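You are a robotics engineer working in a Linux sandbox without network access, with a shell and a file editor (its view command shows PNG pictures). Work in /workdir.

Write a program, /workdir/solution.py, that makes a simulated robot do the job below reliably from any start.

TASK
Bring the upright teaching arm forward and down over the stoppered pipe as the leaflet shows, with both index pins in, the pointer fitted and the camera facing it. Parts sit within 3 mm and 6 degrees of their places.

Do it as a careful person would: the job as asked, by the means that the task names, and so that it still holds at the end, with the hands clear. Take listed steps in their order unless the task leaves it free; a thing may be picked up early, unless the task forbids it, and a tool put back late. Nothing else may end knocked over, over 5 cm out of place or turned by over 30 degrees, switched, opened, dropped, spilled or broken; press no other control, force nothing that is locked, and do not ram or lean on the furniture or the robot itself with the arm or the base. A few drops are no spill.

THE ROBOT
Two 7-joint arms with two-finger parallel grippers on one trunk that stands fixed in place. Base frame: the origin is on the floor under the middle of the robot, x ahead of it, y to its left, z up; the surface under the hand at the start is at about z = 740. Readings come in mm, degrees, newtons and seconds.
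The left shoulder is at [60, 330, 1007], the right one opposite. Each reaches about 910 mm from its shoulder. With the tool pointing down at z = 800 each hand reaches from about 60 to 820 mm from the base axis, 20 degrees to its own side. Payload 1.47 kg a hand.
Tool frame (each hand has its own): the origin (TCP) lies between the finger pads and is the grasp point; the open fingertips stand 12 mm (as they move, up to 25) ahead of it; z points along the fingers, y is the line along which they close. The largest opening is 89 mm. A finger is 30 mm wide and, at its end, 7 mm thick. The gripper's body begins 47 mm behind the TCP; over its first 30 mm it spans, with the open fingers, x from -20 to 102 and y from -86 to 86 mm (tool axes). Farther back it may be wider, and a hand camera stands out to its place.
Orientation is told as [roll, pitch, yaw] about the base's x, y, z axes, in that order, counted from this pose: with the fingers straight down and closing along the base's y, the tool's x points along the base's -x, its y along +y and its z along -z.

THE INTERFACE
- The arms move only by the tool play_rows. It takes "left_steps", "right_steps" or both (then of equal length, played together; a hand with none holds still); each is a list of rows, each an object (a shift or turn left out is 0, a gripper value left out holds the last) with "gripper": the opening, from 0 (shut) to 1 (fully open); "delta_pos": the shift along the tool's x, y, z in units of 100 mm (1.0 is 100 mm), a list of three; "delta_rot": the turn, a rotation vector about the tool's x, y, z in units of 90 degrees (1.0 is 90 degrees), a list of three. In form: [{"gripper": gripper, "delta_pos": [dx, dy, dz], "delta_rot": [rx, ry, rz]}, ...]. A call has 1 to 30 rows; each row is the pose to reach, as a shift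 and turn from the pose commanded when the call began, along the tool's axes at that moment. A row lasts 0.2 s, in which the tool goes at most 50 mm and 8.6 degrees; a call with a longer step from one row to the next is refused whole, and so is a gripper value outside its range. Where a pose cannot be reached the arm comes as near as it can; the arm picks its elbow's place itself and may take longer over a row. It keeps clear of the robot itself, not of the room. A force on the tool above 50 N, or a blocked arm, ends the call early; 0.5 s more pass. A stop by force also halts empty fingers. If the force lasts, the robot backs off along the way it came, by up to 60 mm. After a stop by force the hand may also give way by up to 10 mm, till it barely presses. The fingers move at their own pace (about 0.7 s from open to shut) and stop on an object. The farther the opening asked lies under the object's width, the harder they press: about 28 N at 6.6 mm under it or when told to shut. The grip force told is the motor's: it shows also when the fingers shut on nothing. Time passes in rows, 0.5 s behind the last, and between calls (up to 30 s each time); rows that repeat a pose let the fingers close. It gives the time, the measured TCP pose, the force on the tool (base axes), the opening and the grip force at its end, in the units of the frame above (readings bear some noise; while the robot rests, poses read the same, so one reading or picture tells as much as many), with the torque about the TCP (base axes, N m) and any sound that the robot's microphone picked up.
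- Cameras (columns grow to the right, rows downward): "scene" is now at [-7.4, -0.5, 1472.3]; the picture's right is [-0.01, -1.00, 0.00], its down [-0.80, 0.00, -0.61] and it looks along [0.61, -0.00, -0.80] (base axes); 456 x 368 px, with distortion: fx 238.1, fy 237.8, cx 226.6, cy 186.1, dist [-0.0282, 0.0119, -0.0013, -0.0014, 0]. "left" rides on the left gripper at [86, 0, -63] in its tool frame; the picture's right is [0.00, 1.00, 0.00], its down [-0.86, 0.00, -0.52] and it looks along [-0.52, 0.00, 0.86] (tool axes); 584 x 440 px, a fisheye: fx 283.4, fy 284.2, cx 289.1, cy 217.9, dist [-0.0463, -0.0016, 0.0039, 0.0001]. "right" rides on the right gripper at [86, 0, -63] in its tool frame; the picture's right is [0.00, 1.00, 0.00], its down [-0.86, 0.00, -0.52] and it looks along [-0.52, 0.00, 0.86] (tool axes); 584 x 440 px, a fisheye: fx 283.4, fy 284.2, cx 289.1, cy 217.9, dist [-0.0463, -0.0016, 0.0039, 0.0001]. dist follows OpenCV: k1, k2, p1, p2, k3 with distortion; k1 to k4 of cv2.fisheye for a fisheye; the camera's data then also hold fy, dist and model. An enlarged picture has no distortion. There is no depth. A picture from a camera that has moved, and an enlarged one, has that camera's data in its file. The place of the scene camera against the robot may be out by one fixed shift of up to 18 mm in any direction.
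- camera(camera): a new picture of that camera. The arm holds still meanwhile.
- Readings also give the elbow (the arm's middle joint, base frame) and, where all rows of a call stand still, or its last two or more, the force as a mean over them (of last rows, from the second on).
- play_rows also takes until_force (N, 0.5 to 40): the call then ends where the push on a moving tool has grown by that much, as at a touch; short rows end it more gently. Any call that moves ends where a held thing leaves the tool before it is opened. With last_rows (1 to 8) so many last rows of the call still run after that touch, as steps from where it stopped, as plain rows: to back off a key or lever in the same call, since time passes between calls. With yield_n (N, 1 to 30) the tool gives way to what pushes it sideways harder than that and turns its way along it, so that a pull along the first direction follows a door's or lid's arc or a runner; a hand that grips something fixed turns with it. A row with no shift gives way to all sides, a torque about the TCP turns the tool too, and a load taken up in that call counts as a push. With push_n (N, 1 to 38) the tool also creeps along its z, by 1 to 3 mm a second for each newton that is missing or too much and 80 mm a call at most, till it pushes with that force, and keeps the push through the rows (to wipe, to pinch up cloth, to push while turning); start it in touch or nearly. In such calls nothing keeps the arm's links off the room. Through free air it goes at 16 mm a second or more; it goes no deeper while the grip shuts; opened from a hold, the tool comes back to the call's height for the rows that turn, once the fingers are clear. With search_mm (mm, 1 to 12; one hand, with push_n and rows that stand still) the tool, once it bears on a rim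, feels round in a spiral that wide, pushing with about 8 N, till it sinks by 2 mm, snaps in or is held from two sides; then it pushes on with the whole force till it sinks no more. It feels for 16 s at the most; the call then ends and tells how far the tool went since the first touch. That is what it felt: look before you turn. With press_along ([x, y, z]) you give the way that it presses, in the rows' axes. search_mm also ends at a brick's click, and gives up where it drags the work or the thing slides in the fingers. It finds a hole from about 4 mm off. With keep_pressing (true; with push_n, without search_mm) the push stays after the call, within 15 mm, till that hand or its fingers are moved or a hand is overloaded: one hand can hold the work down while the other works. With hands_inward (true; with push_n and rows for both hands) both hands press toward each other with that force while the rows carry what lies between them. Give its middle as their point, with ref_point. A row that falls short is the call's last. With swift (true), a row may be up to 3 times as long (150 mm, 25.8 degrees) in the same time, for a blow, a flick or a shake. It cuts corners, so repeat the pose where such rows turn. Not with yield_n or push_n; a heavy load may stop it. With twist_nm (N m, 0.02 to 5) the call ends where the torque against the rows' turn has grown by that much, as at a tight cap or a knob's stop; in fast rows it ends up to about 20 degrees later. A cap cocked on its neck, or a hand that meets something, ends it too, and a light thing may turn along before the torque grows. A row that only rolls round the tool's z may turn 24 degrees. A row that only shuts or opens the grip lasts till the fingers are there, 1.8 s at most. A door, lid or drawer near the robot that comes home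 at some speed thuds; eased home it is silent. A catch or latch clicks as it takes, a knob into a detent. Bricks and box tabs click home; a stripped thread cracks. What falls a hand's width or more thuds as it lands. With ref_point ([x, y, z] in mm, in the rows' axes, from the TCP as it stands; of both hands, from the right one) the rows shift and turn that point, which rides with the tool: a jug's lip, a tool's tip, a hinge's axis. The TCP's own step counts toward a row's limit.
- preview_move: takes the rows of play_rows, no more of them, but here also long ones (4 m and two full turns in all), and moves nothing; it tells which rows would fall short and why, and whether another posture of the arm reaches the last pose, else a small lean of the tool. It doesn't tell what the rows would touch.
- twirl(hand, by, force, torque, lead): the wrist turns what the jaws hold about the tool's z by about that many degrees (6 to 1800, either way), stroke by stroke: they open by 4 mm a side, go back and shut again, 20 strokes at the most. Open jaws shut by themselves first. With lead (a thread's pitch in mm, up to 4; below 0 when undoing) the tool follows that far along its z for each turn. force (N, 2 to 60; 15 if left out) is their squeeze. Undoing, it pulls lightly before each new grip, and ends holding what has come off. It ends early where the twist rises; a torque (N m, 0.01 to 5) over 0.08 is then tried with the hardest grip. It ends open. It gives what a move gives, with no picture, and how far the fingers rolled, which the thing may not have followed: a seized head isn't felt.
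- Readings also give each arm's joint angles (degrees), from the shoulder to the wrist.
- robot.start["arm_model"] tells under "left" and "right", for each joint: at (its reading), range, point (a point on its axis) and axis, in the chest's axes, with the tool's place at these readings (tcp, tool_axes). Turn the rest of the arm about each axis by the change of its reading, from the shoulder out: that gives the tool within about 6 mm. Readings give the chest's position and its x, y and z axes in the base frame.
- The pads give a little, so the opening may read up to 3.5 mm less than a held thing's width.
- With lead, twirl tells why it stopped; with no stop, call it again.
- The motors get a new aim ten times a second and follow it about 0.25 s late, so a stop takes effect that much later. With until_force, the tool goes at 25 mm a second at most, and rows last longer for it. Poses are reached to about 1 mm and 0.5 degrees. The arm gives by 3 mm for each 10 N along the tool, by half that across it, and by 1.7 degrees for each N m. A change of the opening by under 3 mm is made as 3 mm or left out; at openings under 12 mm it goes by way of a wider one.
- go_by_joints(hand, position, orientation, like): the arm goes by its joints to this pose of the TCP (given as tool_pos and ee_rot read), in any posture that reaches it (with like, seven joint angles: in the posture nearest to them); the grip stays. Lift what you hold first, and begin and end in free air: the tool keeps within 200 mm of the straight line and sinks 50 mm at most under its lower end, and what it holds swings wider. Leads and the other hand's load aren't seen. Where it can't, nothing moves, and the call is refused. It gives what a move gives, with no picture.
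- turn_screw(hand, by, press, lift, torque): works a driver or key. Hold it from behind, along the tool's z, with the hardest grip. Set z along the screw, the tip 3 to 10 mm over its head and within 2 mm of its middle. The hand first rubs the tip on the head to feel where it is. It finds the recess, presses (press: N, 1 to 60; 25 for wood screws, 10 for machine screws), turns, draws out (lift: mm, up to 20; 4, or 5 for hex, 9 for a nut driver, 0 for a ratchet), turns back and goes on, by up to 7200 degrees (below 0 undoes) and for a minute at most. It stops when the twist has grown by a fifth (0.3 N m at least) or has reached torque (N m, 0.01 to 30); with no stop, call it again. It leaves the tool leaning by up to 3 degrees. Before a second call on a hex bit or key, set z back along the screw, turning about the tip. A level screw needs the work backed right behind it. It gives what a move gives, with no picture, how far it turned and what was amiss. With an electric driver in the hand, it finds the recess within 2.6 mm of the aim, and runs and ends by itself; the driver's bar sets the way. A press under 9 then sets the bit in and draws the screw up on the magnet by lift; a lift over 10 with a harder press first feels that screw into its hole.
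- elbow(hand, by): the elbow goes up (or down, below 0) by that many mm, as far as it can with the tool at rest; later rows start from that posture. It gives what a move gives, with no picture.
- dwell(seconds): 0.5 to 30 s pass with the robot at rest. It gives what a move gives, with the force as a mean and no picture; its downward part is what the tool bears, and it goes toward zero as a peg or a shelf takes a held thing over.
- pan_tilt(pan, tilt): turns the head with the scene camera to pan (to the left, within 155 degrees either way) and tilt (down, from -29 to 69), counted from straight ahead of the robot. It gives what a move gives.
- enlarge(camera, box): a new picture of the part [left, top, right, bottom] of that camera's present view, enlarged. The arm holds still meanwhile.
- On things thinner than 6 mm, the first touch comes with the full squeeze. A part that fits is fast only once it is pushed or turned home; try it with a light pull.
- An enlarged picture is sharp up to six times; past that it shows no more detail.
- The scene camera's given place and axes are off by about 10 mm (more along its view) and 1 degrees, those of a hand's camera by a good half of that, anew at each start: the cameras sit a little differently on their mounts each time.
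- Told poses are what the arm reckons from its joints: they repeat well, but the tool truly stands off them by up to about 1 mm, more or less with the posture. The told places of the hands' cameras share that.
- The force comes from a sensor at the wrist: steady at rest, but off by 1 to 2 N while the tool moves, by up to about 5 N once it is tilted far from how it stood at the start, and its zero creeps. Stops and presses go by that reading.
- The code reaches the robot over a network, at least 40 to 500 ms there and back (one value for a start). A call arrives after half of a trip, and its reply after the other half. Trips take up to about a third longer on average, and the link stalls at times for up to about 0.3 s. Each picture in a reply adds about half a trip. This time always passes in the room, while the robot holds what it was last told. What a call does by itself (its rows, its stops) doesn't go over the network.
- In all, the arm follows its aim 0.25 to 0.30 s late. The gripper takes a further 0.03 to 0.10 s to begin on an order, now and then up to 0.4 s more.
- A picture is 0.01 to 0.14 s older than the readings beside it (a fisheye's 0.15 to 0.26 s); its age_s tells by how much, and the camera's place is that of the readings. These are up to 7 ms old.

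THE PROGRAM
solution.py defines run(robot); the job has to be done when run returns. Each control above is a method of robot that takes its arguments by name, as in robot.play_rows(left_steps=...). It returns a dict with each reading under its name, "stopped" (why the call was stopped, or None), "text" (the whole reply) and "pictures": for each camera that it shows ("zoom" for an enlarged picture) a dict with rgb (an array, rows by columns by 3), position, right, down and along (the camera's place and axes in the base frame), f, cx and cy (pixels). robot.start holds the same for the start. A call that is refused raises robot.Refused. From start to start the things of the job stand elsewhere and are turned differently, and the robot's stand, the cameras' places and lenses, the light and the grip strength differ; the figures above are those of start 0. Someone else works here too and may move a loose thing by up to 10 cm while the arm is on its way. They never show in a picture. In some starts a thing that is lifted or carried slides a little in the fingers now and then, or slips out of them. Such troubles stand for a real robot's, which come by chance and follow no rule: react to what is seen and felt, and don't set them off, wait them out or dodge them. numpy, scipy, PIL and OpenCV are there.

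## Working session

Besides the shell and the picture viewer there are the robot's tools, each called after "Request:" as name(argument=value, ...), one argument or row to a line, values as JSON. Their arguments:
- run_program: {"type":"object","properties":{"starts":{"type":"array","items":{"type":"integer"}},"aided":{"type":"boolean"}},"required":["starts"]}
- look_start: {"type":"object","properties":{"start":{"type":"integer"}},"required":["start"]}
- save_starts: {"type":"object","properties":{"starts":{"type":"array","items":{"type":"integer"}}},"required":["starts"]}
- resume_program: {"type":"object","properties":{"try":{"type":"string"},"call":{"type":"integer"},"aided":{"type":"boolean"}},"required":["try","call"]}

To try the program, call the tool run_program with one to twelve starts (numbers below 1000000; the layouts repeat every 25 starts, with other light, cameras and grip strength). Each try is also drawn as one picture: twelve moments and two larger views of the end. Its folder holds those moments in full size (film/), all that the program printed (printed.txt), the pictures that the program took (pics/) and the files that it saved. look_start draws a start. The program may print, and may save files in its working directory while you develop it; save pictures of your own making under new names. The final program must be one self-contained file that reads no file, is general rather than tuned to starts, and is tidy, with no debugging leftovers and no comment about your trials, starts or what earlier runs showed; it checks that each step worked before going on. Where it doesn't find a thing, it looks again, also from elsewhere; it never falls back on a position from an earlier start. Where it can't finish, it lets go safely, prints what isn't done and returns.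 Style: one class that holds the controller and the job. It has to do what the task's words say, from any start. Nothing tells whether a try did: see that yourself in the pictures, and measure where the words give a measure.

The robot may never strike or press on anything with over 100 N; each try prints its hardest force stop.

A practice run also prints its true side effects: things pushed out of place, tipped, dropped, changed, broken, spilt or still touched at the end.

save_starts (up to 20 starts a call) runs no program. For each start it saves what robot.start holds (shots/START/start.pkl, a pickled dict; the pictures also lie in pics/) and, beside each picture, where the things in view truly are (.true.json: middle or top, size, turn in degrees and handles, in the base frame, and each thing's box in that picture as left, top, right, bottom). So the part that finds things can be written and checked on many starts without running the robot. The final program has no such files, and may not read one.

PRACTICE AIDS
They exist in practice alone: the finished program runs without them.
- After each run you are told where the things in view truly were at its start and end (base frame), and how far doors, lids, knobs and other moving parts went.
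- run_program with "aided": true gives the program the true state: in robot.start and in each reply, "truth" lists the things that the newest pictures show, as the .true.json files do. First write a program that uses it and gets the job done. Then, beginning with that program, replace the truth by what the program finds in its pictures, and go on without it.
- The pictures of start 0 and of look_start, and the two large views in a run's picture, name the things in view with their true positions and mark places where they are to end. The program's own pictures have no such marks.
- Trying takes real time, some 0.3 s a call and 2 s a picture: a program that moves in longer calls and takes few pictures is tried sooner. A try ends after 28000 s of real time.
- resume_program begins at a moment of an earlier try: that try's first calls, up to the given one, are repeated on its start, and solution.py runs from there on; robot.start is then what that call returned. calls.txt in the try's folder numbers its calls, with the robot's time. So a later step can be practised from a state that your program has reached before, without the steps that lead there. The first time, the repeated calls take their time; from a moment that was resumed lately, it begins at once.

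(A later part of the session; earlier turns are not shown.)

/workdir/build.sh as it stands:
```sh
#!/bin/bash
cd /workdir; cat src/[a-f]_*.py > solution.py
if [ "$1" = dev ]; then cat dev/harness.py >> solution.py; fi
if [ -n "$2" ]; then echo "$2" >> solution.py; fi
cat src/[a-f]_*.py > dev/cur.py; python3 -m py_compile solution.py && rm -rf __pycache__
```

```bash
cd /workdir && cat src/d_motion.py
```

```text
class TeachingArmJob:
    """Drives both arms through the leaflet's steps. A step that goes wrong raises RuntimeError."""

    def __init__(self, robot):
        self.robot = robot
        self.troubles = (RuntimeError, robot.Refused)
        self.state = dict(robot.start)
        self.chest = pose(self.state['chest position'], np.transpose(self.state['chest axes']))
        self.aim = {hand: self.tool(hand) for hand in HANDS}  # the poses last commanded
        self.lens = {hand: robot.start['pictures'][hand] for hand in HANDS}
        self.told_eye = {hand: inv(self.tool(hand)) @ told_pose(self.lens[hand]) for hand in HANDS}
        self.eye = dict(self.told_eye)  # each hand's camera in its tool's frame, as calibrated
        self.kit, self.angles = None, np.zeros(3)
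        self.lead = np.array([0, 0.7, 0])  # how far each link lags behind the hand that turns it
        self.leaflet_place, self.leaflet, self.holder = pose((160, -150, 0)), [], []
        self.barred = {hand: [] for hand in HANDS}  # postures that an arm failed to reach
        self.trail = {hand: [] for hand in HANDS}  # the postures by which it came, the latest first
        self.loose = []  # (score, kind, place) of the parts lying about
        self.phantoms = []  # spots where a part seemed to lie, but did not
        self.fitted = {}  # the parts in their seats, by name, with their poses against these
        self.hand = self.name = self.kind = None  # the hand at work and what it has taken
        self.held = self.source = None  # that part's pose in the tool's frame, and where it was taken
        self.lost = None  # where a part has just slipped out

    # -------------------------------------------------------------------------------- moving

    def call(self, control, **arguments):
        reply = getattr(self.robot, control)(**arguments)
        self.state.update(reply)
        return reply

    def tool(self, hand):
        roll, pitch, yaw = self.state[hand + '_ee_rot']
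        return pose(self.state[hand + '_tool_pos'],
                    turn(Z, yaw) @ turn(Y, pitch) @ turn(X, roll) @ DOWN)

    def joints(self, hand):
        return np.array(self.state[hand + '_joint angles'], float)

    def opening(self):
        return self.state[self.hand + '_opening']

    def drive(self, path, opening=None, **options):
        """Plays poses as rows of the working hand. Tells why it was stopped, or None."""
        hand = self.hand
        for first in range(0, len(path), 21):
            goals, rows = path[first:first + 21], []
            for goal in goals:
                change = inv(self.aim[hand]) @ goal
                spin = Rotation.from_matrix(change[:3, :3]).as_rotvec(degrees=True)
                rows.append(dict(delta_pos=(change[:3, 3] / 100).tolist(), delta_rot=(spin / 90).tolist()))
                if opening is not None:
                    rows[-1]['gripper'] = min(opening / WIDEST, 1.0)
            stopped = self.call('play_rows', **{hand + '_steps': rows}, **options)['stopped']
            self.aim[hand], tool = goals[-1], self.tool(hand)
            distance, angle = apart(goals[-1], tool)
            if stopped or distance > 4 or angle > 2.5 or 'push_n' in options:
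                nearest = min(goals, key=lambda goal: sum(apart(goal, tool)))
                self.aim[hand] = pose(tool[:3, 3], nearest[:3, :3]) if apart(nearest, tool)[1] < 1 else tool
                self.check_grip()
                return stopped or 'the arm fell short'
            self.check_grip()
        return None

    def slide(self, goal, step=15.0, **options):
        """Goes straight to a pose. Tells why it was stopped, or None."""
        return self.drive(sweep(self.aim[self.hand], goal, step) + [goal], **options)

    def shift(self, way, step=15.0, **options):
        return self.slide(pose(way) @ self.aim[self.hand], step, **options)

    def set_fingers(self, opening):
        self.call('play_rows', **{self.hand + '_steps': [dict(gripper=min(opening / WIDEST, 1.0))]})

    def close_on(self, width, least=0):
        """Shuts the fingers gently, and tells whether they hold something about this wide, or down to a least."""
        self.set_fingers(width + 5)
        self.set_fingers(0)
        return (least or width - 4) < self.opening() + 0.5 < width + 4

    def check_grip(self):
        if self.held is not None and self.opening() < (4 if by_shaft(self.kind, self.held) else 12):
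            self.held, self.lost = None, self.tool(self.hand) @ self.held
            raise RuntimeError(f'the {self.kind} slipped out of the fingers')

    def go_by_joints(self, goal, like):
        try:
            stopped = self.call('go_by_joints', hand=self.hand, position=goal[:3, 3].tolist(),
                                orientation=bearings(goal[:3, :3] @ DOWN), like=[float(a) for a in like])['stopped']
        except self.robot.Refused as refusal:
            stopped = refusal
        self.aim[self.hand] = self.tool(self.hand) if stopped else goal
        self.check_grip()
        if stopped:
            self.barred[self.hand].append(like)
            raise RuntimeError(f'the {self.hand} hand did not arrive: {stopped}')

    def travel(self, route, opening=None):
        """Takes the working hand along a route, sets its fingers and lets it come to rest for pictures."""
        hand, (goal, corners, _) = self.hand, route
        postures = np.vstack([np.linspace(a, b, int(abs((b - a) * LEVERS).max() / 500) + 2)[1:]
                              for a, b in zip(corners, corners[1:])])
        for tool, posture in zip([*self.chain(hand, postures)[0][:-1], goal], postures):
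            self.go_by_joints(tool, posture)
        self.trail[hand] = corners[::-1]
        if opening is not None and abs(opening - self.opening()) > 1.5:
            self.set_fingers(opening)
        else:
            self.call('dwell', seconds=0.5)

    def park(self):
        """Takes the working hand aside; if it is hemmed in, it first feels its way back and up."""
        hand, points = self.hand, self.hull(self.opening(), self.kind, self.held)
        for way in (None, self.aim[hand][:3, 2] * -40, Z * 50, Z * 50):
            if way is not None:
                self.shift(way, 5, until_force=5)
            route = self.route(hand, self.joints(hand), [PARKED[hand]], points, self.obstacles(hand))
            if route:
                return self.travel(route)
        raise RuntimeError(f'there is no clear way out for the {hand} hand')

    def use(self, hand):
        if self.hand not in (None, hand):
            self.park()
        self.hand = hand

    # ------------------------------------------------------------------------------ planning

    def chain(self, hand, postures):
        """For rows of joint angles: the tool's pose, a point on each joint's axis, and that axis."""
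        model = self.state['arm_model'][hand]
        frames, points, lines = np.tile(self.chest, (len(postures), 1, 1)), [], []
        axes, origin = frames[:, :3, :3], frames[:, :3, 3]
        for point, axis, angles in zip(model['point'], model['axis'], (postures - model['at']).T):
            points.append(origin + axes @ point)
            lines.append(axes @ axis)
            axes[:] = axes @ Rotation.from_rotvec(np.outer(angles, axis), degrees=True).as_matrix()
            origin[:] = points[-1] - axes @ point
        tools = frames @ pose(model['tcp'], np.transpose(model['tool_axes']))
        return tools, np.stack(points, 1), np.stack(lines, 1)

    def solve(self, hand, postures, goal, rounds, locked=()):
        """Takes rows of joint angles to a pose of the tool by least steps, as the robot does.

        Gives them, and which of them got there.
        """
        for _ in range(rounds):
            tools, points, lines = self.chain(hand, postures)
            slopes = np.dstack([np.cross(lines, tools[:, None, :3, 3] - points) / 300, lines])
            slopes[:, locked] = 0
            spins = Rotation.from_matrix(goal[:3, :3] @ tools[:, :3, :3].swapaxes(1, 2)).as_rotvec()
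            misses = np.c_[(goal - tools)[:, :3, 3] / 300, spins]
            steps = np.degrees(slopes @ np.linalg.solve(
                slopes.swapaxes(1, 2) @ slopes + 1e-4 * np.eye(6), misses[..., None]))[..., 0]
            postures = postures + steps * 30 / np.maximum(abs(steps).max(1, keepdims=True), 30)
        return postures, norm(misses, axis=1) < 0.01

    def links(self, hand, postures):
        """For rows of joint angles: the tool's pose, and points along the middle of forearm and wrist."""
        tools, points, _ = self.chain(hand, postures)
        forearm = np.linspace(points[:, 3], points[:, 5], 8, axis=1)
        wrist = tools[:, None, :3, 3] - tools[:, None, :3, 2] * [[195], [260]]
        return tools, np.hstack([forearm, wrist])

    def shoulder(self, hand):
        return apply(self.chest, self.state['arm_model'][hand]['point'][0])

    def spare(self, hand, tool):
        """How much of the arm's length is to spare with the tool at this pose."""
        x, y, z = apply(inv(tool), self.shoulder(hand))
        return ARM_LENGTH - np.hypot(np.hypot(x, y) - WRIST_ASIDE, z + WRIST_BEHIND)

    def postures(self, hand, goals, bodies):
        """The postures at the first goal from which the tool can go straight on through the others.

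        Each comes with its cost and with the posture at the last goal.
        """
        if any(self.spare(hand, goal) < 0 for goal in goals):
            return []
        seeds = [(30 - elbow, 25, elbow, 100, wrist, 60, roll) for elbow, wrist, roll
                 in product(range(-55, 40, 15), (-100, 0, 100), (-120, 0, 120))]
        first, there = self.solve(hand, np.array(seeds, float), goals[0], 14, [2])
        first = (first[there] + 180) % 360 - 180
        first = first[((first > JOINT_LIMITS[0]) & (first < JOINT_LIMITS[1])).all(1)]
        if not len(first):
            return []
        stages, good = [first[np.unique(first[:, 2:5:2].round(-1), axis=0, return_index=True)[1]]], True
        for goal in (t for a, b in zip(goals, goals[1:]) for t in sweep(a, b)):
            stage, there = self.solve(hand, stages[-1], goal, 3)
            good &= there & (abs(stage - stages[-1]).max(1) < 20)
            stages.append(stage)
        options = []
        for way in np.stack(stages, 1)[np.broadcast_to(good, len(stages[0]))]:
            margins = np.minimum(way - JOINT_LIMITS[0], JOINT_LIMITS[1] - way).min(0)
            room = clearance(self.links(hand, way)[1], bodies, 90)
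            if margins.min() > 0 and room > LINK_RADIUS + 5:
                cost = np.maximum(25 - margins, 0).sum() + abs(way[0, 2] + 10) / 3 - 2 * room
                options.append((cost, way[0], way[-1]))
        return options

    def scenery(self, angles=None, but=()):
        """Shapes of the kit with what is fitted to it, and of the leaflet."""
        angles = self.angles if angles is None else angles
        return kit_shapes(self.kit, angles) + self.leaflet + self.fitted_shapes(self.kit, angles, but)

    def fitted_shapes(self, kit, angles, but=()):
        return [(corners, None) for name, off in self.fitted.items() if name not in but
                for corners, _ in moved(seat_of(name, kit, angles) @ off, PARTS[SEATS[name][0]]['shapes'])]

    def obstacles(self, hand, but=None, angles=None):
        """All that a hand has to keep clear of, but for a loose part's place or a fitted part's name."""
        shapes = self.scenery(angles, [but] if isinstance(but, str) else ()) + self.holder
        for _, kind, place in self.loose:
            if place is not but:
                shapes += moved(place, PARTS[kind]['shapes'])
        other = HANDS[hand == 'left']
        shoulder, elbow, wrist = self.chain(other, EASY_JOINTS[None])[1][0, 1::2]
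        joints = [JOINT_BALL + point for point in (shoulder * (1, 1, 0), shoulder, elbow, wrist)]
        shapes += [(np.vstack(limb), None) for limb in zip(joints, joints[1:])]
        return solids(shapes + moved(PARKED[other], HAND_BOX) + HEAD_MAST + moved(self.kit, FURNITURE))

    @staticmethod
    def hull(opening, kind=None, held=None):
        """Points on a hand and on what it holds."""
        points = [hand_points(int(opening), 22)]
        if held is not None:
            points += [apply(held, skin(box(*zip(corners.min(0), corners.max(0))), 16))
                       for corners, _ in PARTS[kind]['shapes']]
        return np.vstack(points)

    @staticmethod
    def leeway(poses, opening, bodies):
        """The room that a hand has at these poses; the pads, being known best, count 6 mm more."""
        points = hand_points(int(opening), 6)
        pads, rest = (clearance(np.array([apply(t, part) for t in poses]), bodies, 16)
                      for part in (points[points[:, 2] > 5], points[points[:, 2] <= 5]))
        return min(pads + 6, rest) if pads > 1 else 0

    def exits(self, hand, posture):
        """Ways from a posture out into free air, each a list of postures."""
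        start = self.chain(hand, posture[None])[0][0]
        x, y, z = apply(inv(self.kit), start[:3, 3])
        high, front, side = max(z + 20, 150), min(x - 20, -190), max(y, 220) if y > -60 else min(y, -400)
        inward = unit((self.shoulder(hand) - start[:3, 3]) * (1, 1, 0))
        low, top = np.minimum(JOINT_LIMITS[0], posture) - 3, np.maximum(JOINT_LIMITS[1], posture) + 3
        ways = [[posture]]
        for places in ([(x, y, high)], [(front, y, z)], [(x, y, high), (front, y, high)],
                       [(x, y, high + 110)], [(x, y, high + 110), (front, y, high + 110)],
                       [(x, side, high)], [(x, side, high), (front, side, high)], [(x, y, high) + 120 * inward],
                       [(front, y, z + 35)], [(x, y + 90, z)], [(x, y - 90, z)], [(x, y - 90, z), (front, y - 90, z)]):
            way = [posture]
            for place in apply(self.kit, places):
                goal = pose(place, start[:3, :3])
                goal = pose(inward * 1.2 * max(5 - self.spare(hand, goal), 0)) @ goal
                (station,), (there,) = self.solve(hand, way[-1][None], goal, 5)
                if there and (station > low).all() and (station < top).all():
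                    way.append(station)
            if len(way) > len(places):
                ways.append(way)
        return ways

    def route(self, hand, joints, goals, points, bodies, laden=False):
        """A clear way from a posture to the first goal, from which the tool can go on through the others.

        A laden hand keeps low, so that what slips out of it does not bounce far.
        Gives that goal, the postures on the way to it and the posture at the last goal; or None.
        """
        options = self.postures(hand, goals, bodies)
        options.sort(key=lambda option: option[0] + length([joints, option[1]]) / 40)
        (start,), arm = self.links(hand, joints[None])
        ends = [(t[:3, 3], clearance(apply(t, points), bodies) - 2) for t in (start, goals[0])]
        arm_room = clearance(arm, bodies, 80) - 2

        def clear(corners, wanted):
            postures = np.vstack([np.linspace(a, b, int(length([a, b]) / 16) + 2)
                                  for a, b in zip(corners, corners[1:] or corners)])
            if any(norm((postures[1:] - barred) * LEVERS, axis=1).min() < 20 for barred in self.barred[hand]):
                return False
            tools, links = self.links(hand, postures)
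            clouds = points @ tools[:, :3, :3].swapaxes(1, 2) + tools[:, None, :3, 3]
            needs = np.min([np.where(norm(tools[:, :3, 3] - end, axis=1) < 70, min(room, wanted), wanted)
                            for end, room in ends], 0)
            away = np.min([norm((tools[:, :3, 3] - end)[:, :2], axis=1) for end, _ in ends], 0) > 90
            return (clouds[away, :, 2].min(initial=np.inf) > TABLE + (35 if laden else 5 * wanted)
                    and clearance(links, bodies, 80) > min(LINK_RADIUS + wanted / 4, arm_room)
                    and all(clearance(clouds[needs == need], bodies, need) >= need for need in set(needs) if need > 0))

        def effort(ways):
            postures = np.array(sum(ways, []))
            return length(postures) + 4 * laden * self.chain(hand, postures)[0][:, 2, 3].max()

        if not options:
            return None
        starts = self.exits(hand, joints) + [[joints] + self.trail[hand][:count] for count in (2, 3, 4)]
        for wanted in (20, 9):
            outs = [way for way in starts if clear(way, wanted)]
            for _, first, last in options[:3]:
                ins = [way[::-1] for way in self.exits(hand, first) if clear(way, wanted)]
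                for out, hub, back in sorted(product(outs, ([], [EASY_JOINTS]), ins), key=effort)[:60]:
                    if clear(out[-1:] + hub + back[:1], wanted):
                        return goals[0], out + hub + back, last
        return None
```

```bash
cd /workdir && cat src/e_seeing.py
```

```text
    # -------------------------------------------------------------------------------- seeing

    def develop(self, camera, shot):
        """A picture with its camera's pose and the fingers that block its view."""
        picture = dict(shot, camera=camera, cx=shot['cx'] - 0.5, cy=shot['cy'] - 0.5,  # to pixel centres
                       soft=cv2.GaussianBlur(shot['rgb'].astype(np.float32), (0, 0), 0.6))
        if camera == 'scene':
            return dict(picture, eye=told_pose(shot), fingers=[])
        tool = self.tool(camera)
        return dict(picture, tool=tool, eye=tool @ self.eye[camera],
                    fingers=solids(moved(tool, hand_shapes(self.state[camera + '_opening']))))

    def snap(self):
        return self.develop(self.hand, self.call('camera', camera=self.hand)['pictures'][self.hand])

    def zoom(self, *spots):
        """Enlarged pictures of those spots, each a point and a size, that are in the hand's view."""
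        hand, pictures = self.hand, []
        lens, eye = self.lens[hand], self.tool(hand) @ self.eye[hand]
        for point, size in spots:
            centre = project(lens, point, eye)
            if in_view(lens, centre)[0]:
                half = np.clip(size / 2 * lens['f'] / norm(point - eye[:3, 3]), 45, 130)
                frame = np.clip([centre[0] - half, centre[0] + half], 0, lens['rgb'].shape[1::-1])
                reply = self.call('enlarge', camera=hand, box=frame.astype(int).ravel().tolist())
                pictures.append(self.develop(hand, reply['pictures']['zoom']))
        return pictures

    def look_from(self, target, heading, slant, distance):
        """Points the hand's camera at a spot of the kit's frame. Tells whether it could."""
        hand = self.hand
        axes = turn(Z, heading) @ turn(Y, 31 - slant) @ DOWN
        eye = pose(axes=axes) @ self.eye[hand]
        spot, view = apply(self.kit, target), pose(-eye[:3, 2] * distance - eye[:3, 3], axes)
        hinge = unit(np.cross(Z, self.shoulder(hand) - spot))
        points, bodies = self.hull(WIDEST), self.obstacles(hand)
        for lean in (0, 8, 16):
            goal = pose(spot, turn(hinge, lean) @ self.kit[:3, :3]) @ view
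            route = (clearance(apply(goal, points), bodies) > 20
                     and self.route(hand, self.joints(hand), [goal], points, bodies))
            if route:
                self.travel(route, WIDEST)
                return True
        return False

    def spot_kit(self, picture):
        """The kit's pose as one picture shows it, or None.

        The fit starts from the blue socket and the red turntable, and from where the kit is thought to be.
        """
        masks, best = colour_masks(picture), (0.4, None)
        guesses = [] if self.kit is None else [self.kit @ pose((0, y, 0)) for y in (0, -10, 10)]
        sockets, turntables = (
            [on_level(picture, centre, TABLE + height)[0, :2] for centre, area, _ in blobs(masks[colour])]
            for colour, height in (('blue', 23), ('red', 38)))
        for socket, rim in product(sockets, turntables):
            line = socket - rim - 28 * unit(rim - picture['eye'][:2, 3])
            yaw = np.degrees(np.arctan2(line[1], line[0]) - np.arctan2(SOCKET[1], SOCKET[0]))
            if abs(norm(line) - norm(SOCKET)) < 25 and abs(yaw) < 45:
                guesses.append(pose((*socket, TABLE), turn(Z, yaw)) @ pose((-SOCKET[0], -SOCKET[1], 0)))
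        for guess in guesses:
            x, hits, marks = fit_outlines([picture], lambda x: kit_shapes(guess @ nudge(x), self.angles),
                                          (10, 10, 10, 0.7, 0.7, 4), (12, 8, 5, 3, 2))
            best = max(best, (hits.sum() / (marks.sum() + 50), guess @ nudge(x)), key=lambda b: b[0])
        return best[1]

    def find_kit(self):
        """Finds the kit roughly, and then the leaflet behind it, with the head's camera."""
        for pan, tilt in ((0, 50), (15, 45), (-15, 45), (40, 50), (-40, 50), (0, 62)):
            self.call('pan_tilt', pan=pan, tilt=tilt)
            reply = self.call('enlarge', camera='scene', box=[130, 90, 330, 270])
            picture = self.develop('scene', reply['pictures']['zoom'])
            seen = self.spot_kit(picture)
            if seen is not None:
                self.kit = levelled(seen)
                picture['eye'] = self.kit @ inv(seen) @ picture['eye']
                return self.find_leaflet([picture], (100, 180, 12), (5, 20, 3))
        raise RuntimeError('the teaching arm was not found')

    def find_leaflet(self, pictures, reach, step):
        """Moves the leaflet, by up to a reach in x, y and yaw, to where its foot best parts it from the mat."""
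        line = box((0,), np.arange(-300, 301, 12), (0,))
        marks = np.vstack([line + across for across in ((3, 0, 6), (12, 0, 22), (-5, 0, 0))])
        signs = np.where((marks[:, 2] > 0) & (abs(marks[:, 1]) < 210), -1, 1)
        places = [self.leaflet_place @ pose((x, y, 0), turn(Z, yaw))
                  for x, y, yaw in product(*(np.arange(-r, r + 1, s) for r, s in zip(reach, step)))]
        points, scores = np.vstack([apply(self.kit @ place, marks) for place in places]), 0
        self.leaflet = []
        for picture in pictures:
            votes = (colour_masks(picture)['mat'] * 2 - 1) * self.open_view(picture, 0)
            pixels = project(picture, points)
            seen = in_view(picture, pixels)
            columns, rows = (pixels * seen[:, None]).round().astype(int).T
            scores += (votes[rows, columns] * seen).reshape(len(places), -1) @ signs
        if scores.max() > 20:
            self.leaflet_place = places[scores.argmax()]
        self.leaflet = moved(self.kit @ self.leaflet_place, LEAFLET)

    def calibrate(self):
        """Fits the kit's pose and both hand cameras' mounts to pictures from several sides."""
        ring, disc, pictures = (20, -190, 15), (-22, 0, 85), []
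        views = {'right': [((0, -150, 40), 0, 45, 400), ((0, -60, 110), 0, 80, 330), (disc, 0, 75, 200),
                           (ring, -70, 31, 165), ((0, -170, 20), -180, 15, 270), (ring, -250, 31, 165),
                           ((0, -150, 40), -270, 45, 330)],
                 'left': [((0, -70, 60), 5, 45, 400), ((0, -60, 110), 15, 75, 330), (disc, 15, 50, 200),
                          (ring, 70, 31, 165), ((0, -170, 12), 170, 15, 260), (ring, 250, 31, 165),
                          ((0, -20, 50), 275, 40, 370)]}
        for hand in views:
            self.use(hand)
            for view in views[hand]:
                if not self.look_from(*view):
                    continue
                if view[0] in (ring, disc):
                    pictures += self.zoom((apply(self.kit, view[0]), 150))
                    continue
                picture = self.snap()
                seen = self.spot_kit(picture)
                if seen is not None:
                    pictures.append(dict(picture, seen=seen))
                    self.reconcile(pictures)
            if sum(picture['camera'] == hand and 'seen' in picture for picture in pictures) < 2:
                raise RuntimeError(f'the {hand} hand did not get a good look at the teaching arm')
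        if self.reconcile(pictures, (5, 3, 2, 1.5, 1)) < 0.5:
            raise RuntimeError('the pictures do not agree on where the teaching arm is')
        pictures = [dict(p, eye=p['tool'] @ self.eye[p['camera']]) for p in pictures]
        self.find_leaflet(pictures, (15, 200, 6), (5, 20, 3))
        self.find_leaflet(pictures, (6, 20, 3), (2, 4, 1))
        self.survey(*pictures)

    def centring(self, hand, pictures):
        """The sideways shift of a hand's camera that puts the TCP midway between the open pads."""
        def pads(x):
            pad = box((-14.5 - x[4], 14.5 + x[4]), (45.3 + x[3], 53.3 + x[3]), (-26, 12))
            return [(pad * (1, side, 1), 'dark') for side in (1, -1)]

        views = [dict(p, fingers=[]) for p in pictures if p['camera'] == hand and 'seen' in p]
        x, _, _ = fit_outlines(views, pads, (3, 2, 3, 1, 0.5), (4, 2.5, 1.5, 0.8),
                               lambda x, _: pose(x[:3]) @ self.eye[hand])
        return (self.eye[hand] @ inv(self.told_eye[hand]))[1, 3] + x[1]

    def reconcile(self, pictures, reaches=()):
        """Finds the kit's pose and the mounts that explain where each picture shows the kit.

        With reaches it goes on to the pictures' edges, allowing for the arm's own small error in
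        each, and gives the share of the kit's outlines that lies on them.
        """
        guess, pictures = levelled(self.kit), [dict(p, slot=18 + 3 * k) for k, p in enumerate(pictures)]
        spread = np.r_[(20, 20, 1, 0, 0, 5) + (4, 4, 4, 0.5, 0.5, 0.5) * 2, np.full(3 * len(pictures), 0.4)]
        landmarks = np.vstack([box((-60, 60), (-220, 40), (PLATE,)), [(0, 0, 100)]])

        def mount_of(x, hand):
            return nudge(x[6 + 6 * HANDS.index(hand):]) @ self.told_eye[hand]

        def eye_of(x, picture):
            return pose(x[picture['slot']:][:3]) @ picture['tool'] @ mount_of(x, picture['camera'])

        def misses(scaled):
            x = scaled * spread
            return np.concatenate([scaled] + [
                (project(p, apply(guess @ nudge(x), landmarks), eye_of(x, p))
                 - project(p, apply(p['seen'], landmarks))).ravel() for p in pictures if 'seen' in p])

        x = least_squares(misses, np.zeros(len(spread)), loss='soft_l1', f_scale=2, ftol=1e-4).x * spread
        if reaches:
            x[[7, 13]], spread[[7, 13]] = [self.centring(hand, pictures) for hand in HANDS], 0
        x, hits, marks = fit_outlines(pictures, lambda x: kit_shapes(guess @ nudge(x), self.angles),
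                                      spread, reaches, eye_of, x)
        self.kit, self.eye = guess @ nudge(x), {hand: mount_of(x, hand) for hand in HANDS}
        self.leaflet = moved(self.kit @ self.leaflet_place, LEAFLET)
        return hits.sum() / (marks.sum() + 1)

    def open_view(self, picture, height):
        """Which pixels show this height over the bench with nothing known in the way."""
        rows, columns = picture['rgb'].shape[:2]
        grid = np.dstack(np.meshgrid(np.arange(2, columns, 4), np.arange(2, rows, 4)))
        pixels = grid.reshape(-1, 2)
        points = on_level(picture, pixels, self.kit[2, 3] + height)
        free = in_view(picture, pixels) & within(apply(inv(self.kit), points), BENCH)
        for body in solids(self.scenery()) + picture['fingers']:
            free[free] = ~hidden(picture['eye'][:3, 3], points[free], body, 2, 0)
        free = free.reshape(grid.shape[:2]).astype(np.uint8)
        return cv2.resize(free, (columns, rows), interpolation=cv2.INTER_NEAREST) > 0

    def guesses(self, picture, kind, centre):
        """For each way that a part may rest with its body at this pixel: the odds and its likely poses."""
        floors = [(0, BENCH), (PLATE, ON_PLATE)]
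        if kind == 'pointer':  # its knob may jut out over the plate's edge, or it may lie on its holder
            floors[1] = PLATE, np.add(ON_PLATE, [[-45], [45]])
            for corners, _ in moved(inv(self.kit), self.holder):
                floors.append((28, (corners.min(0)[:2] - 20, corners.max(0)[:2] + 20)))
        if kind == 'stopper' and 'pipe' in self.fitted:  # on the pipe's rim, or in its mouth
            floors += [(PLATE + top, np.add(RING, [[-half], [half]])) for top, half in ((36, 16), (28, 4))]
        for (pitch, roll, odds), (floor, bounds) in product(PARTS[kind]['rests'], floors):
            rest = pose(Z * (self.kit[2, 3] + floor)) @ resting(kind, pitch, roll)
            middle = on_level(picture, centre, middle_of(kind, rest)[2])[0]
            if within(apply(inv(self.kit), middle), bounds) and not (floor and (kind, pitch) == ('pointer', 0)):
                yaws = range(0, 360, 360 if pitch % 180 == 0 and kind != 'camera' else 15)
                yield odds, [pose(middle * (1, 1, 0), turn(Z, yaw)) @ rest for yaw in yaws]

    def possible(self, kind, place):
        """Whether a part at this place would stay out of the bench, and out of the plate if it is on it."""
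        place = inv(self.kit) @ place
        corners = corners_of(kind, place)
        over = within(corners, ON_PLATE) & within(middle_of(kind, place), ON_PLATE)
        return (corners[:, 2] > PLATE * over - 3).all()

    def wanted(self):
        """The kinds of the parts that are not fitted yet, each with their number."""
        return Counter(kind for name, (kind, _, _) in SEATS.items() if name not in self.fitted)

    def detect(self, picture):
        """(score, kind, place) of the parts that the patches of colour in a picture may be."""
        masks, found = colour_masks(picture), []
        low, high = self.open_view(picture, 15), self.open_view(picture, 85)
        origin = picture['eye'][:3, 3]
        width = max(3, round(4.5 * picture['f'] / (origin[2] - self.kit[2, 3])))
        brush = cv2.getStructuringElement(cv2.MORPH_ELLIPSE, (width | 1, width | 1))
        for kind in self.wanted():
            part = PARTS[kind]
            valid = high if kind == 'pointer' else high | low if kind == 'stopper' else low
            mask = cv2.morphologyEx((masks[part['colour']] & valid).astype(np.uint8), cv2.MORPH_CLOSE, brush)
            for centre, area, patch in blobs(cv2.morphologyEx(mask, cv2.MORPH_OPEN, brush)):
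                distance = norm(on_level(picture, centre, self.kit[2, 3] + 15) - origin)
                if not 150 < area * (distance / picture['f']) ** 2 < 3500:
                    continue
                for odds, places in self.guesses(picture, kind, centre):
                    scores = [likeness(picture, part['shapes'], place, patch, valid) for place in places]
                    found.append((odds * max(scores) - distance / 4000, kind, places[np.argmax(scores)]))
        bodies = solids(self.scenery())

        def in_the_open(middle):
            return clearance(middle, bodies) > 3 and not any(hidden(origin, middle[None], b, 0)[0] for b in bodies)

        return [(score, kind, place) for score, kind, place in sorted(found, key=lambda guess: -guess[0])
                if score > 0.2 and self.possible(kind, place) and in_the_open(middle_of(kind, place))]

    def survey(self, *pictures):
        """Brings the list of loose parts, and the pointer's holder, up to date with pictures."""
        bodies = solids(self.scenery())
        self.loose = [old for old in self.loose if not refuted(pictures, bodies, *old[1:])]
        found = [(*guess, picture) for picture in pictures for guess in self.detect(picture)]
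        for score, kind, place, picture in sorted(found, key=lambda guess: -guess[0]):
            middle, best, others = middle_of(kind, place), 0.35, []
            sight = unit(middle - picture['eye'][:3, 3])
            for old in self.loose:
                off = middle_of(*old[1:]) - middle
                alike = PARTS[old[1]]['colour'] == PARTS[kind]['colour']
                if norm(np.cross(off, sight) if alike else off) < 16:
                    best = max(best, old[0])
                else:
                    others.append(old)
            if [old[1] for old in others].count(kind) >= self.wanted()[kind]:
                score *= 0.6  # the kit has no more of these
            if (score > best and all(norm(middle - spot) > 20 for spot in self.phantoms)
                    and not refuted(pictures, bodies, kind, place)):
                self.loose = others + [(score, kind, place)]
                if kind == 'pointer' and place[2, 2] > 0.9:
                    self.find_holder(picture, place)

    def forget(self, middle):
        self.loose = [old for old in self.loose if norm(middle_of(*old[1:]) - middle) >= 20]

    def find_holder(self, picture, pointer):
        """Turns the holder about the pointer that stands in it till its top shows least of the mat."""
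        top = box((-18, 0, 18), range(-15, 86, 10), (28,))
        mat = np.where(self.open_view(picture, 0), colour_masks(picture)['mat'], 0.5)

        def bare(place):
            points = apply(place, top)
            pixels, over = project(picture, points), within(apply(inv(self.kit), points), ON_PLATE)
            seen = in_view(picture, pixels)
            columns, rows = pixels[seen].round().astype(int).T
            return mat[rows, columns].sum() + 0.5 * (~seen).sum() + over.sum()

        places = [pose((*pointer[:2, 3], self.kit[2, 3]), turn(Z, yaw)) for yaw in range(0, 360, 4)]
        self.holder = moved(min(places, key=bare), HOLDER)

    def refine(self, pictures, things=(), kit_spread=KIT_FIXED, reaches=(5, 3, 1.5, 0.8), but=()):
        """Fits the kit and some things, each (kind, place, frame, spread in that frame), to pictures."""
        def unpack(x):
            return self.kit @ nudge(x), self.angles + x[6:9], [
                frame @ nudge(x[9 + 6 * k:]) @ inv(frame) @ place
                for k, (_, place, frame, _) in enumerate(things)]

        def build(x):
            kit, angles, places = unpack(x)
            shapes = [shape for thing, place in zip(things, places)
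                      for shape in moved(place, PARTS[thing[0]]['shapes'])]
            shapes += [(corners, colour if any(kit_spread) else None) for corners, colour in kit_shapes(kit, angles)]
            return shapes + self.fitted_shapes(kit, angles, but)

        x, hits, marks = fit_outlines(pictures, build, np.concatenate([kit_spread, *(t[3] for t in things)]), reaches)
        groups = [PARTS[thing[0]]['shapes'] for thing in things] + [BASE] + LINKS
        starts = np.cumsum([0] + [len(shapes) for shapes in groups[:-1]])
        return Fit(*unpack(x), np.add.reduceat(hits, starts) / (np.add.reduceat(marks, starts) + 5))
```

```bash
cd /workdir && export OMP_NUM_THREADS=1 && cat dev/sm.sh; dev/sm.sh 040_start182 1 60 190
```

```text
#!/bin/bash
# sm.sh RUN [FROM] [TO]: compact summary (no moves, last fit of each picture set only)
f=$(ls /workdir/runs/$1*/log.txt | head -1)
awk -v a="${2:-STEP}" -v b="$3" 'index($0,a){on=1} b!="" && on && index($0,b){exit} on' $f | grep -vE "^  #.*(op [0-9.]+ J \[[^]]*\] (dJ[0-9]+)? *$)" | sed -E 's/ +/ /g; s/\[ /[/g; s/ J \[[^]]*\]//; s/array//g; s/[()]//g; s/\.0\b//g; s/stopped in row ([0-9]+) [a-z ]+: the force on the tool changed.*/TOUCH\1/; s/.until_force.: /uf/; s/, / /g; s/\.( |\])/\1/g; s/-0( |\])/0\1/g' | awk '{k=$2 $3} /^ fit/{ if (k!=pk && p!="") print p; p=$0; pk=k; next} {if(p!="")print p; p=""; pk=""; print} END{if(p!="")print p}' | cut -c1-${4:-170}
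 fit0 measure [230 231 232 233] kit [-0.3 0.3 0.1] [40.5 71.8 69.8] share [83.3 89.6 87.5 78 ] TRUE [40.5 71.7 69.6]
 fit1 measure [246 247 248 249] kit [0.1 -0.1 0.2] [40.5 69.8 69.4] share [82.3 90.5 90 72.4] TRUE [40.6 69.7 69.5]
 fit18 inspect [250] ['pointer' [0.1 0.3 0.5 -0.3 0  0 ]] kit [0 0 0.1] [40.5 69.7 69.5] share [25.6 0 0 83.8 70.8]
 fit21 inspect [253] ['pointer' [0 0 0 0 0 0]] kit [0.4 0.3 0.1] [40.6 69.7 68.9] share [0 83.8 63.6 80 77.8]
```

```bash
cd /workdir && export OMP_NUM_THREADS=1 && ./build.sh && time python3 dev/sim.py 0 2>&1 | tail -15
```

```text
0/0 17s cpu3 n250 pipe:l0 ^54 stop:l-7t ^155 shou:l0 ^96 elbo:l0 ^148 short12.5 poin:r0 ^167 came:l-40a ^95 down came:r0 ^75 | OK 
1/0 16s cpu2 n244 pipe:l0 ^41 stop:l0 ^69 shou:l0 ^96 elbo:l0 ^148 short12.5 poin:r0 ^167 came:r-20 ^183 down came:r0 ^78 | OK 
2/0 18s cpu2 n242 pipe:l0 ^67 stop:l7 ^116 shou:l0 ^96 elbo:l0 ^147 short12.5 poin:r0 ^167 came:r-20 ^121 down came:r0 ^75 | OK 
3/0 13s cpu2 n226 pipe:l0 ^69 stop:l7 ^117 shou:l0 ^96 elbo:l0at ^147 short17 poin:r0 ^167 came:r0 ^81 | OK 
4/0 18s cpu3 n257 pipe:l0 ^150 stop:l0 ^116 shou:l0 ^96 elbo:l0 ^148 short12.5 poin:r0 ^167 came:r0 ^124 down came:r40 ^121 down came:r0 ^75 | OK 
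5/0 15s cpu2 n225 pipe:l0 ^118 stop:l-7 ^69 shou:l0 ^96 elbo:l0 ^147 short12.5 poin:r0 ^167 came:r7 ^75 | OK 
6/0 15s cpu1 n254 pipe:l0 ^60 stop:l0 ^69 shou:l0 ^96 elbo:l0 ^148 short12.5 poin:r0 ^167 came:r0 ^22 down came:r40 ^121 down came:r0 ^75 | OK 
7/0 16s cpu3 n237 pipe:l0 ^60 stop:l7 ^69 shou:l0 ^96 elbo:l0 ^147 short12.5 poin:r0 ^167 came:r-20at ^121 down came:r0 ^75 | OK 
8/0 16s cpu2 n240 pipe:l0 ^41 stop:l0 ^69 shou:l0 ^96 elbo:l0 ^148 short12.5 poin:r0 ^167 came:r-20 ^121 down came:r0 ^75 | OK 
9/0 18s cpu3 n254 pipe:l0 ^110 stop:l-7 ^69 shou:l0 ^96 elbo:l0 ^147 short12.5 poin:r0 ^167 came:r0 ^71 down came:r40 ^121 down came:r0 ^75 | OK 
10/0 14s cpu1 n244 pipe:l0 ^57 stop:l0 ^69 shou:l0 ^96 elbo:l0 ^148 short12.5 poin:r0 ^167 came:r-20 ^121 down came:r0 ^80 | OK 
11/0 13s cpu2 n230 pipe:l0 ^41 stop:l0 ^72 shou:l0at ^96 elbo:l0 ^148 short12.5 poin:r0 ^167 came:r0 ^71 | OK 
real	1m35.806s
user	3m7.564s
sys	0m0.141s
```

```bash
cd /workdir && dev/sm.sh 040_start182 | head -40; ls runs/040_start182* runs/040_start182*/film
```

```text
STEP install pointer call 225
 fit0 measure [230 231 232 233] kit [-0.3 0.3 0.1] [40.5 71.8 69.8] share [83.3 89.6 87.5 78 ] TRUE [40.5 71.7 69.6]
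 fit1 measure [246 247 248 249] kit [0.1 -0.1 0.2] [40.5 69.8 69.4] share [82.3 90.5 90 72.4] TRUE [40.6 69.7 69.5]
 fit18 inspect [250] ['pointer' [0.1 0.3 0.5 -0.3 0  0 ]] kit [0 0 0.1] [40.5 69.7 69.5] share [25.6 0 0 83.8 70.8]
 fit35 inspect [253] ['pointer' [0.1 0.1 0.8 -0.9 0.3 0 ]] kit [0.3 0.4 0.3] [40.6 69.7 68.8] share [10.5 83.8 62.5 84.3 80.3]
 fit52 inspect [256] ['pointer' [0.3 0.2 0.6 -0.2 0.3 0 ]] kit [0.9 -0.3 0.2] [40.7 69.8 69.4] share [12.8 96.2 40 75 74.4]
>>> The pointer is not in its seat as it should be.
 inspect pointer None TRUE [[624 -97 926] -100 11] [40.6 69.7 69.5]
 survey [260] cam0.60[475 -226 751]/90 TRUE [[624 -97 926] -100 11]
 survey [265] cam0.60[475 -226 751]/90 TRUE [[632 -143 903] -85 46]
 survey [269] cam0.60[475 -226 751]/90 TRUE [[633 -143 903] -85 46]
 survey [273] cam0.60[475 -226 751]/90 TRUE [[633 -143 903] -85 46]
 survey [277] cam0.60[475 -226 751]/90 TRUE [[633 -143 903] -85 46]
 survey [281] cam0.60[475 -226 751]/90 poi0.38[696 -91 838]/0 TRUE [[633 -143 903] -85 46]
 pick pointer 'right' [0 1 0] 0 -12 0 0 0 np.float6428 3.7s
 fit53 examine [284] ['pointer' [3.2 -2.1 0  0  0  0 ]] share [9.1 0 0 0 0 ]
 examine pointer share 0.09 pics [284] [698.8 -92.8 796.2] tilt 0 [0 0] TRUE [[633 -143 903] -85 46]
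 study pointer [695.6 -90.7 837.7]
 fit54 examine [294 299 303] ['pointer' [-2.4 1  0.5 -0.6 1.9 0 ]] share [7.1 0 0 0 0 ]
 examine pointer share 0.07 pics [294 299 303] [691.8 -90 796.8] tilt 2 [0 0] TRUE [[631 -145 902] -85 48]
 survey [293 298 302] cam0.60[475 -226 751]/90 TRUE [[631 -145 902] -85 48]
 survey [306] cam0.60[475 -226 751]/90 TRUE [[631 -145 902] -85 48]
 survey [309] cam0.61[475 -228 751]/90 TRUE [[631 -145 902] -85 48]
 survey [313] cam0.61[475 -228 751]/90 TRUE [[631 -145 902] -85 48]
 survey [317] cam0.61[475 -228 751]/90 TRUE [[631 -145 902] -85 48]
 survey [321] cam0.61[475 -228 751]/90 TRUE [[631 -145 902] -85 48]
 survey [325] cam0.61[475 -228 751]/90 TRUE [[631 -145 902] -85 48]
 survey [329] cam0.61[475 -228 751]/90 TRUE [[631 -145 902] -85 48]
 survey [333] cam0.61[475 -228 751]/90 TRUE [[631 -145 902] -85 48]
 survey [336] cam0.61[475 -228 751]/90 TRUE [[631 -145 902] -85 48]
 survey [340] cam0.61[475 -228 751]/90 TRUE [[631 -145 902] -85 48]
 survey [344] cam0.61[475 -228 751]/90 TRUE [[631 -145 902] -85 48]
 survey [351] cam0.61[475 -228 751]/90 TRUE [[631 -145 902] -85 48]
 survey [355] cam0.61[475 -228 751]/90 TRUE [[631 -145 902] -85 48]
 survey [359] cam0.61[475 -228 751]/90 TRUE [[631 -145 902] -85 48]
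 survey [363] cam0.61[475 -228 751]/90 poi0.37[719 -51 778]/86 TRUE [[631 -145 902] -85 48]
 pick pointer None 1.7s
 study pointer [719.2 -50.8 777.7]
 fit58 examine [373 378 383] ['pointer' [-0.9 -0.5 -0.9 -0.1 -0.1 1.4]] share [4.7 0 0 0 0 ]
 examine pointer share 0.08 pics [373 378 383] [747.6 -28 777.1] tilt 86 [-0.8 -0.6] TRUE [[631 -145 902] -85 48]
runs/040_start182:
calls.txt
dev.pkl
film
film.png
log.txt
pics
printed.txt
solution.py

runs/040_start182/film:
00_413s.png
01_461s.png
02_486s.png
03_546s.png
04_607s.png
05_641s.png
06_711s.png
07_751s.png
08_832s.png
09_928s.png
10_977s.png
11_1071s.png
```

```bash
cd /workdir && ./build.sh dev && tail -3 solution.py | cut -c1-100 && cp -r src dev/src_v6
```

```text
    finally:
        _print('real %.0fs, robot %.0fs, %d calls' % (time.time() - t0, job.state['t'], job.n))
        pickle.dump(dict(pics={p['n']: slim(p) for p in job.pics}, fits=job.fits, states=job.states,
```

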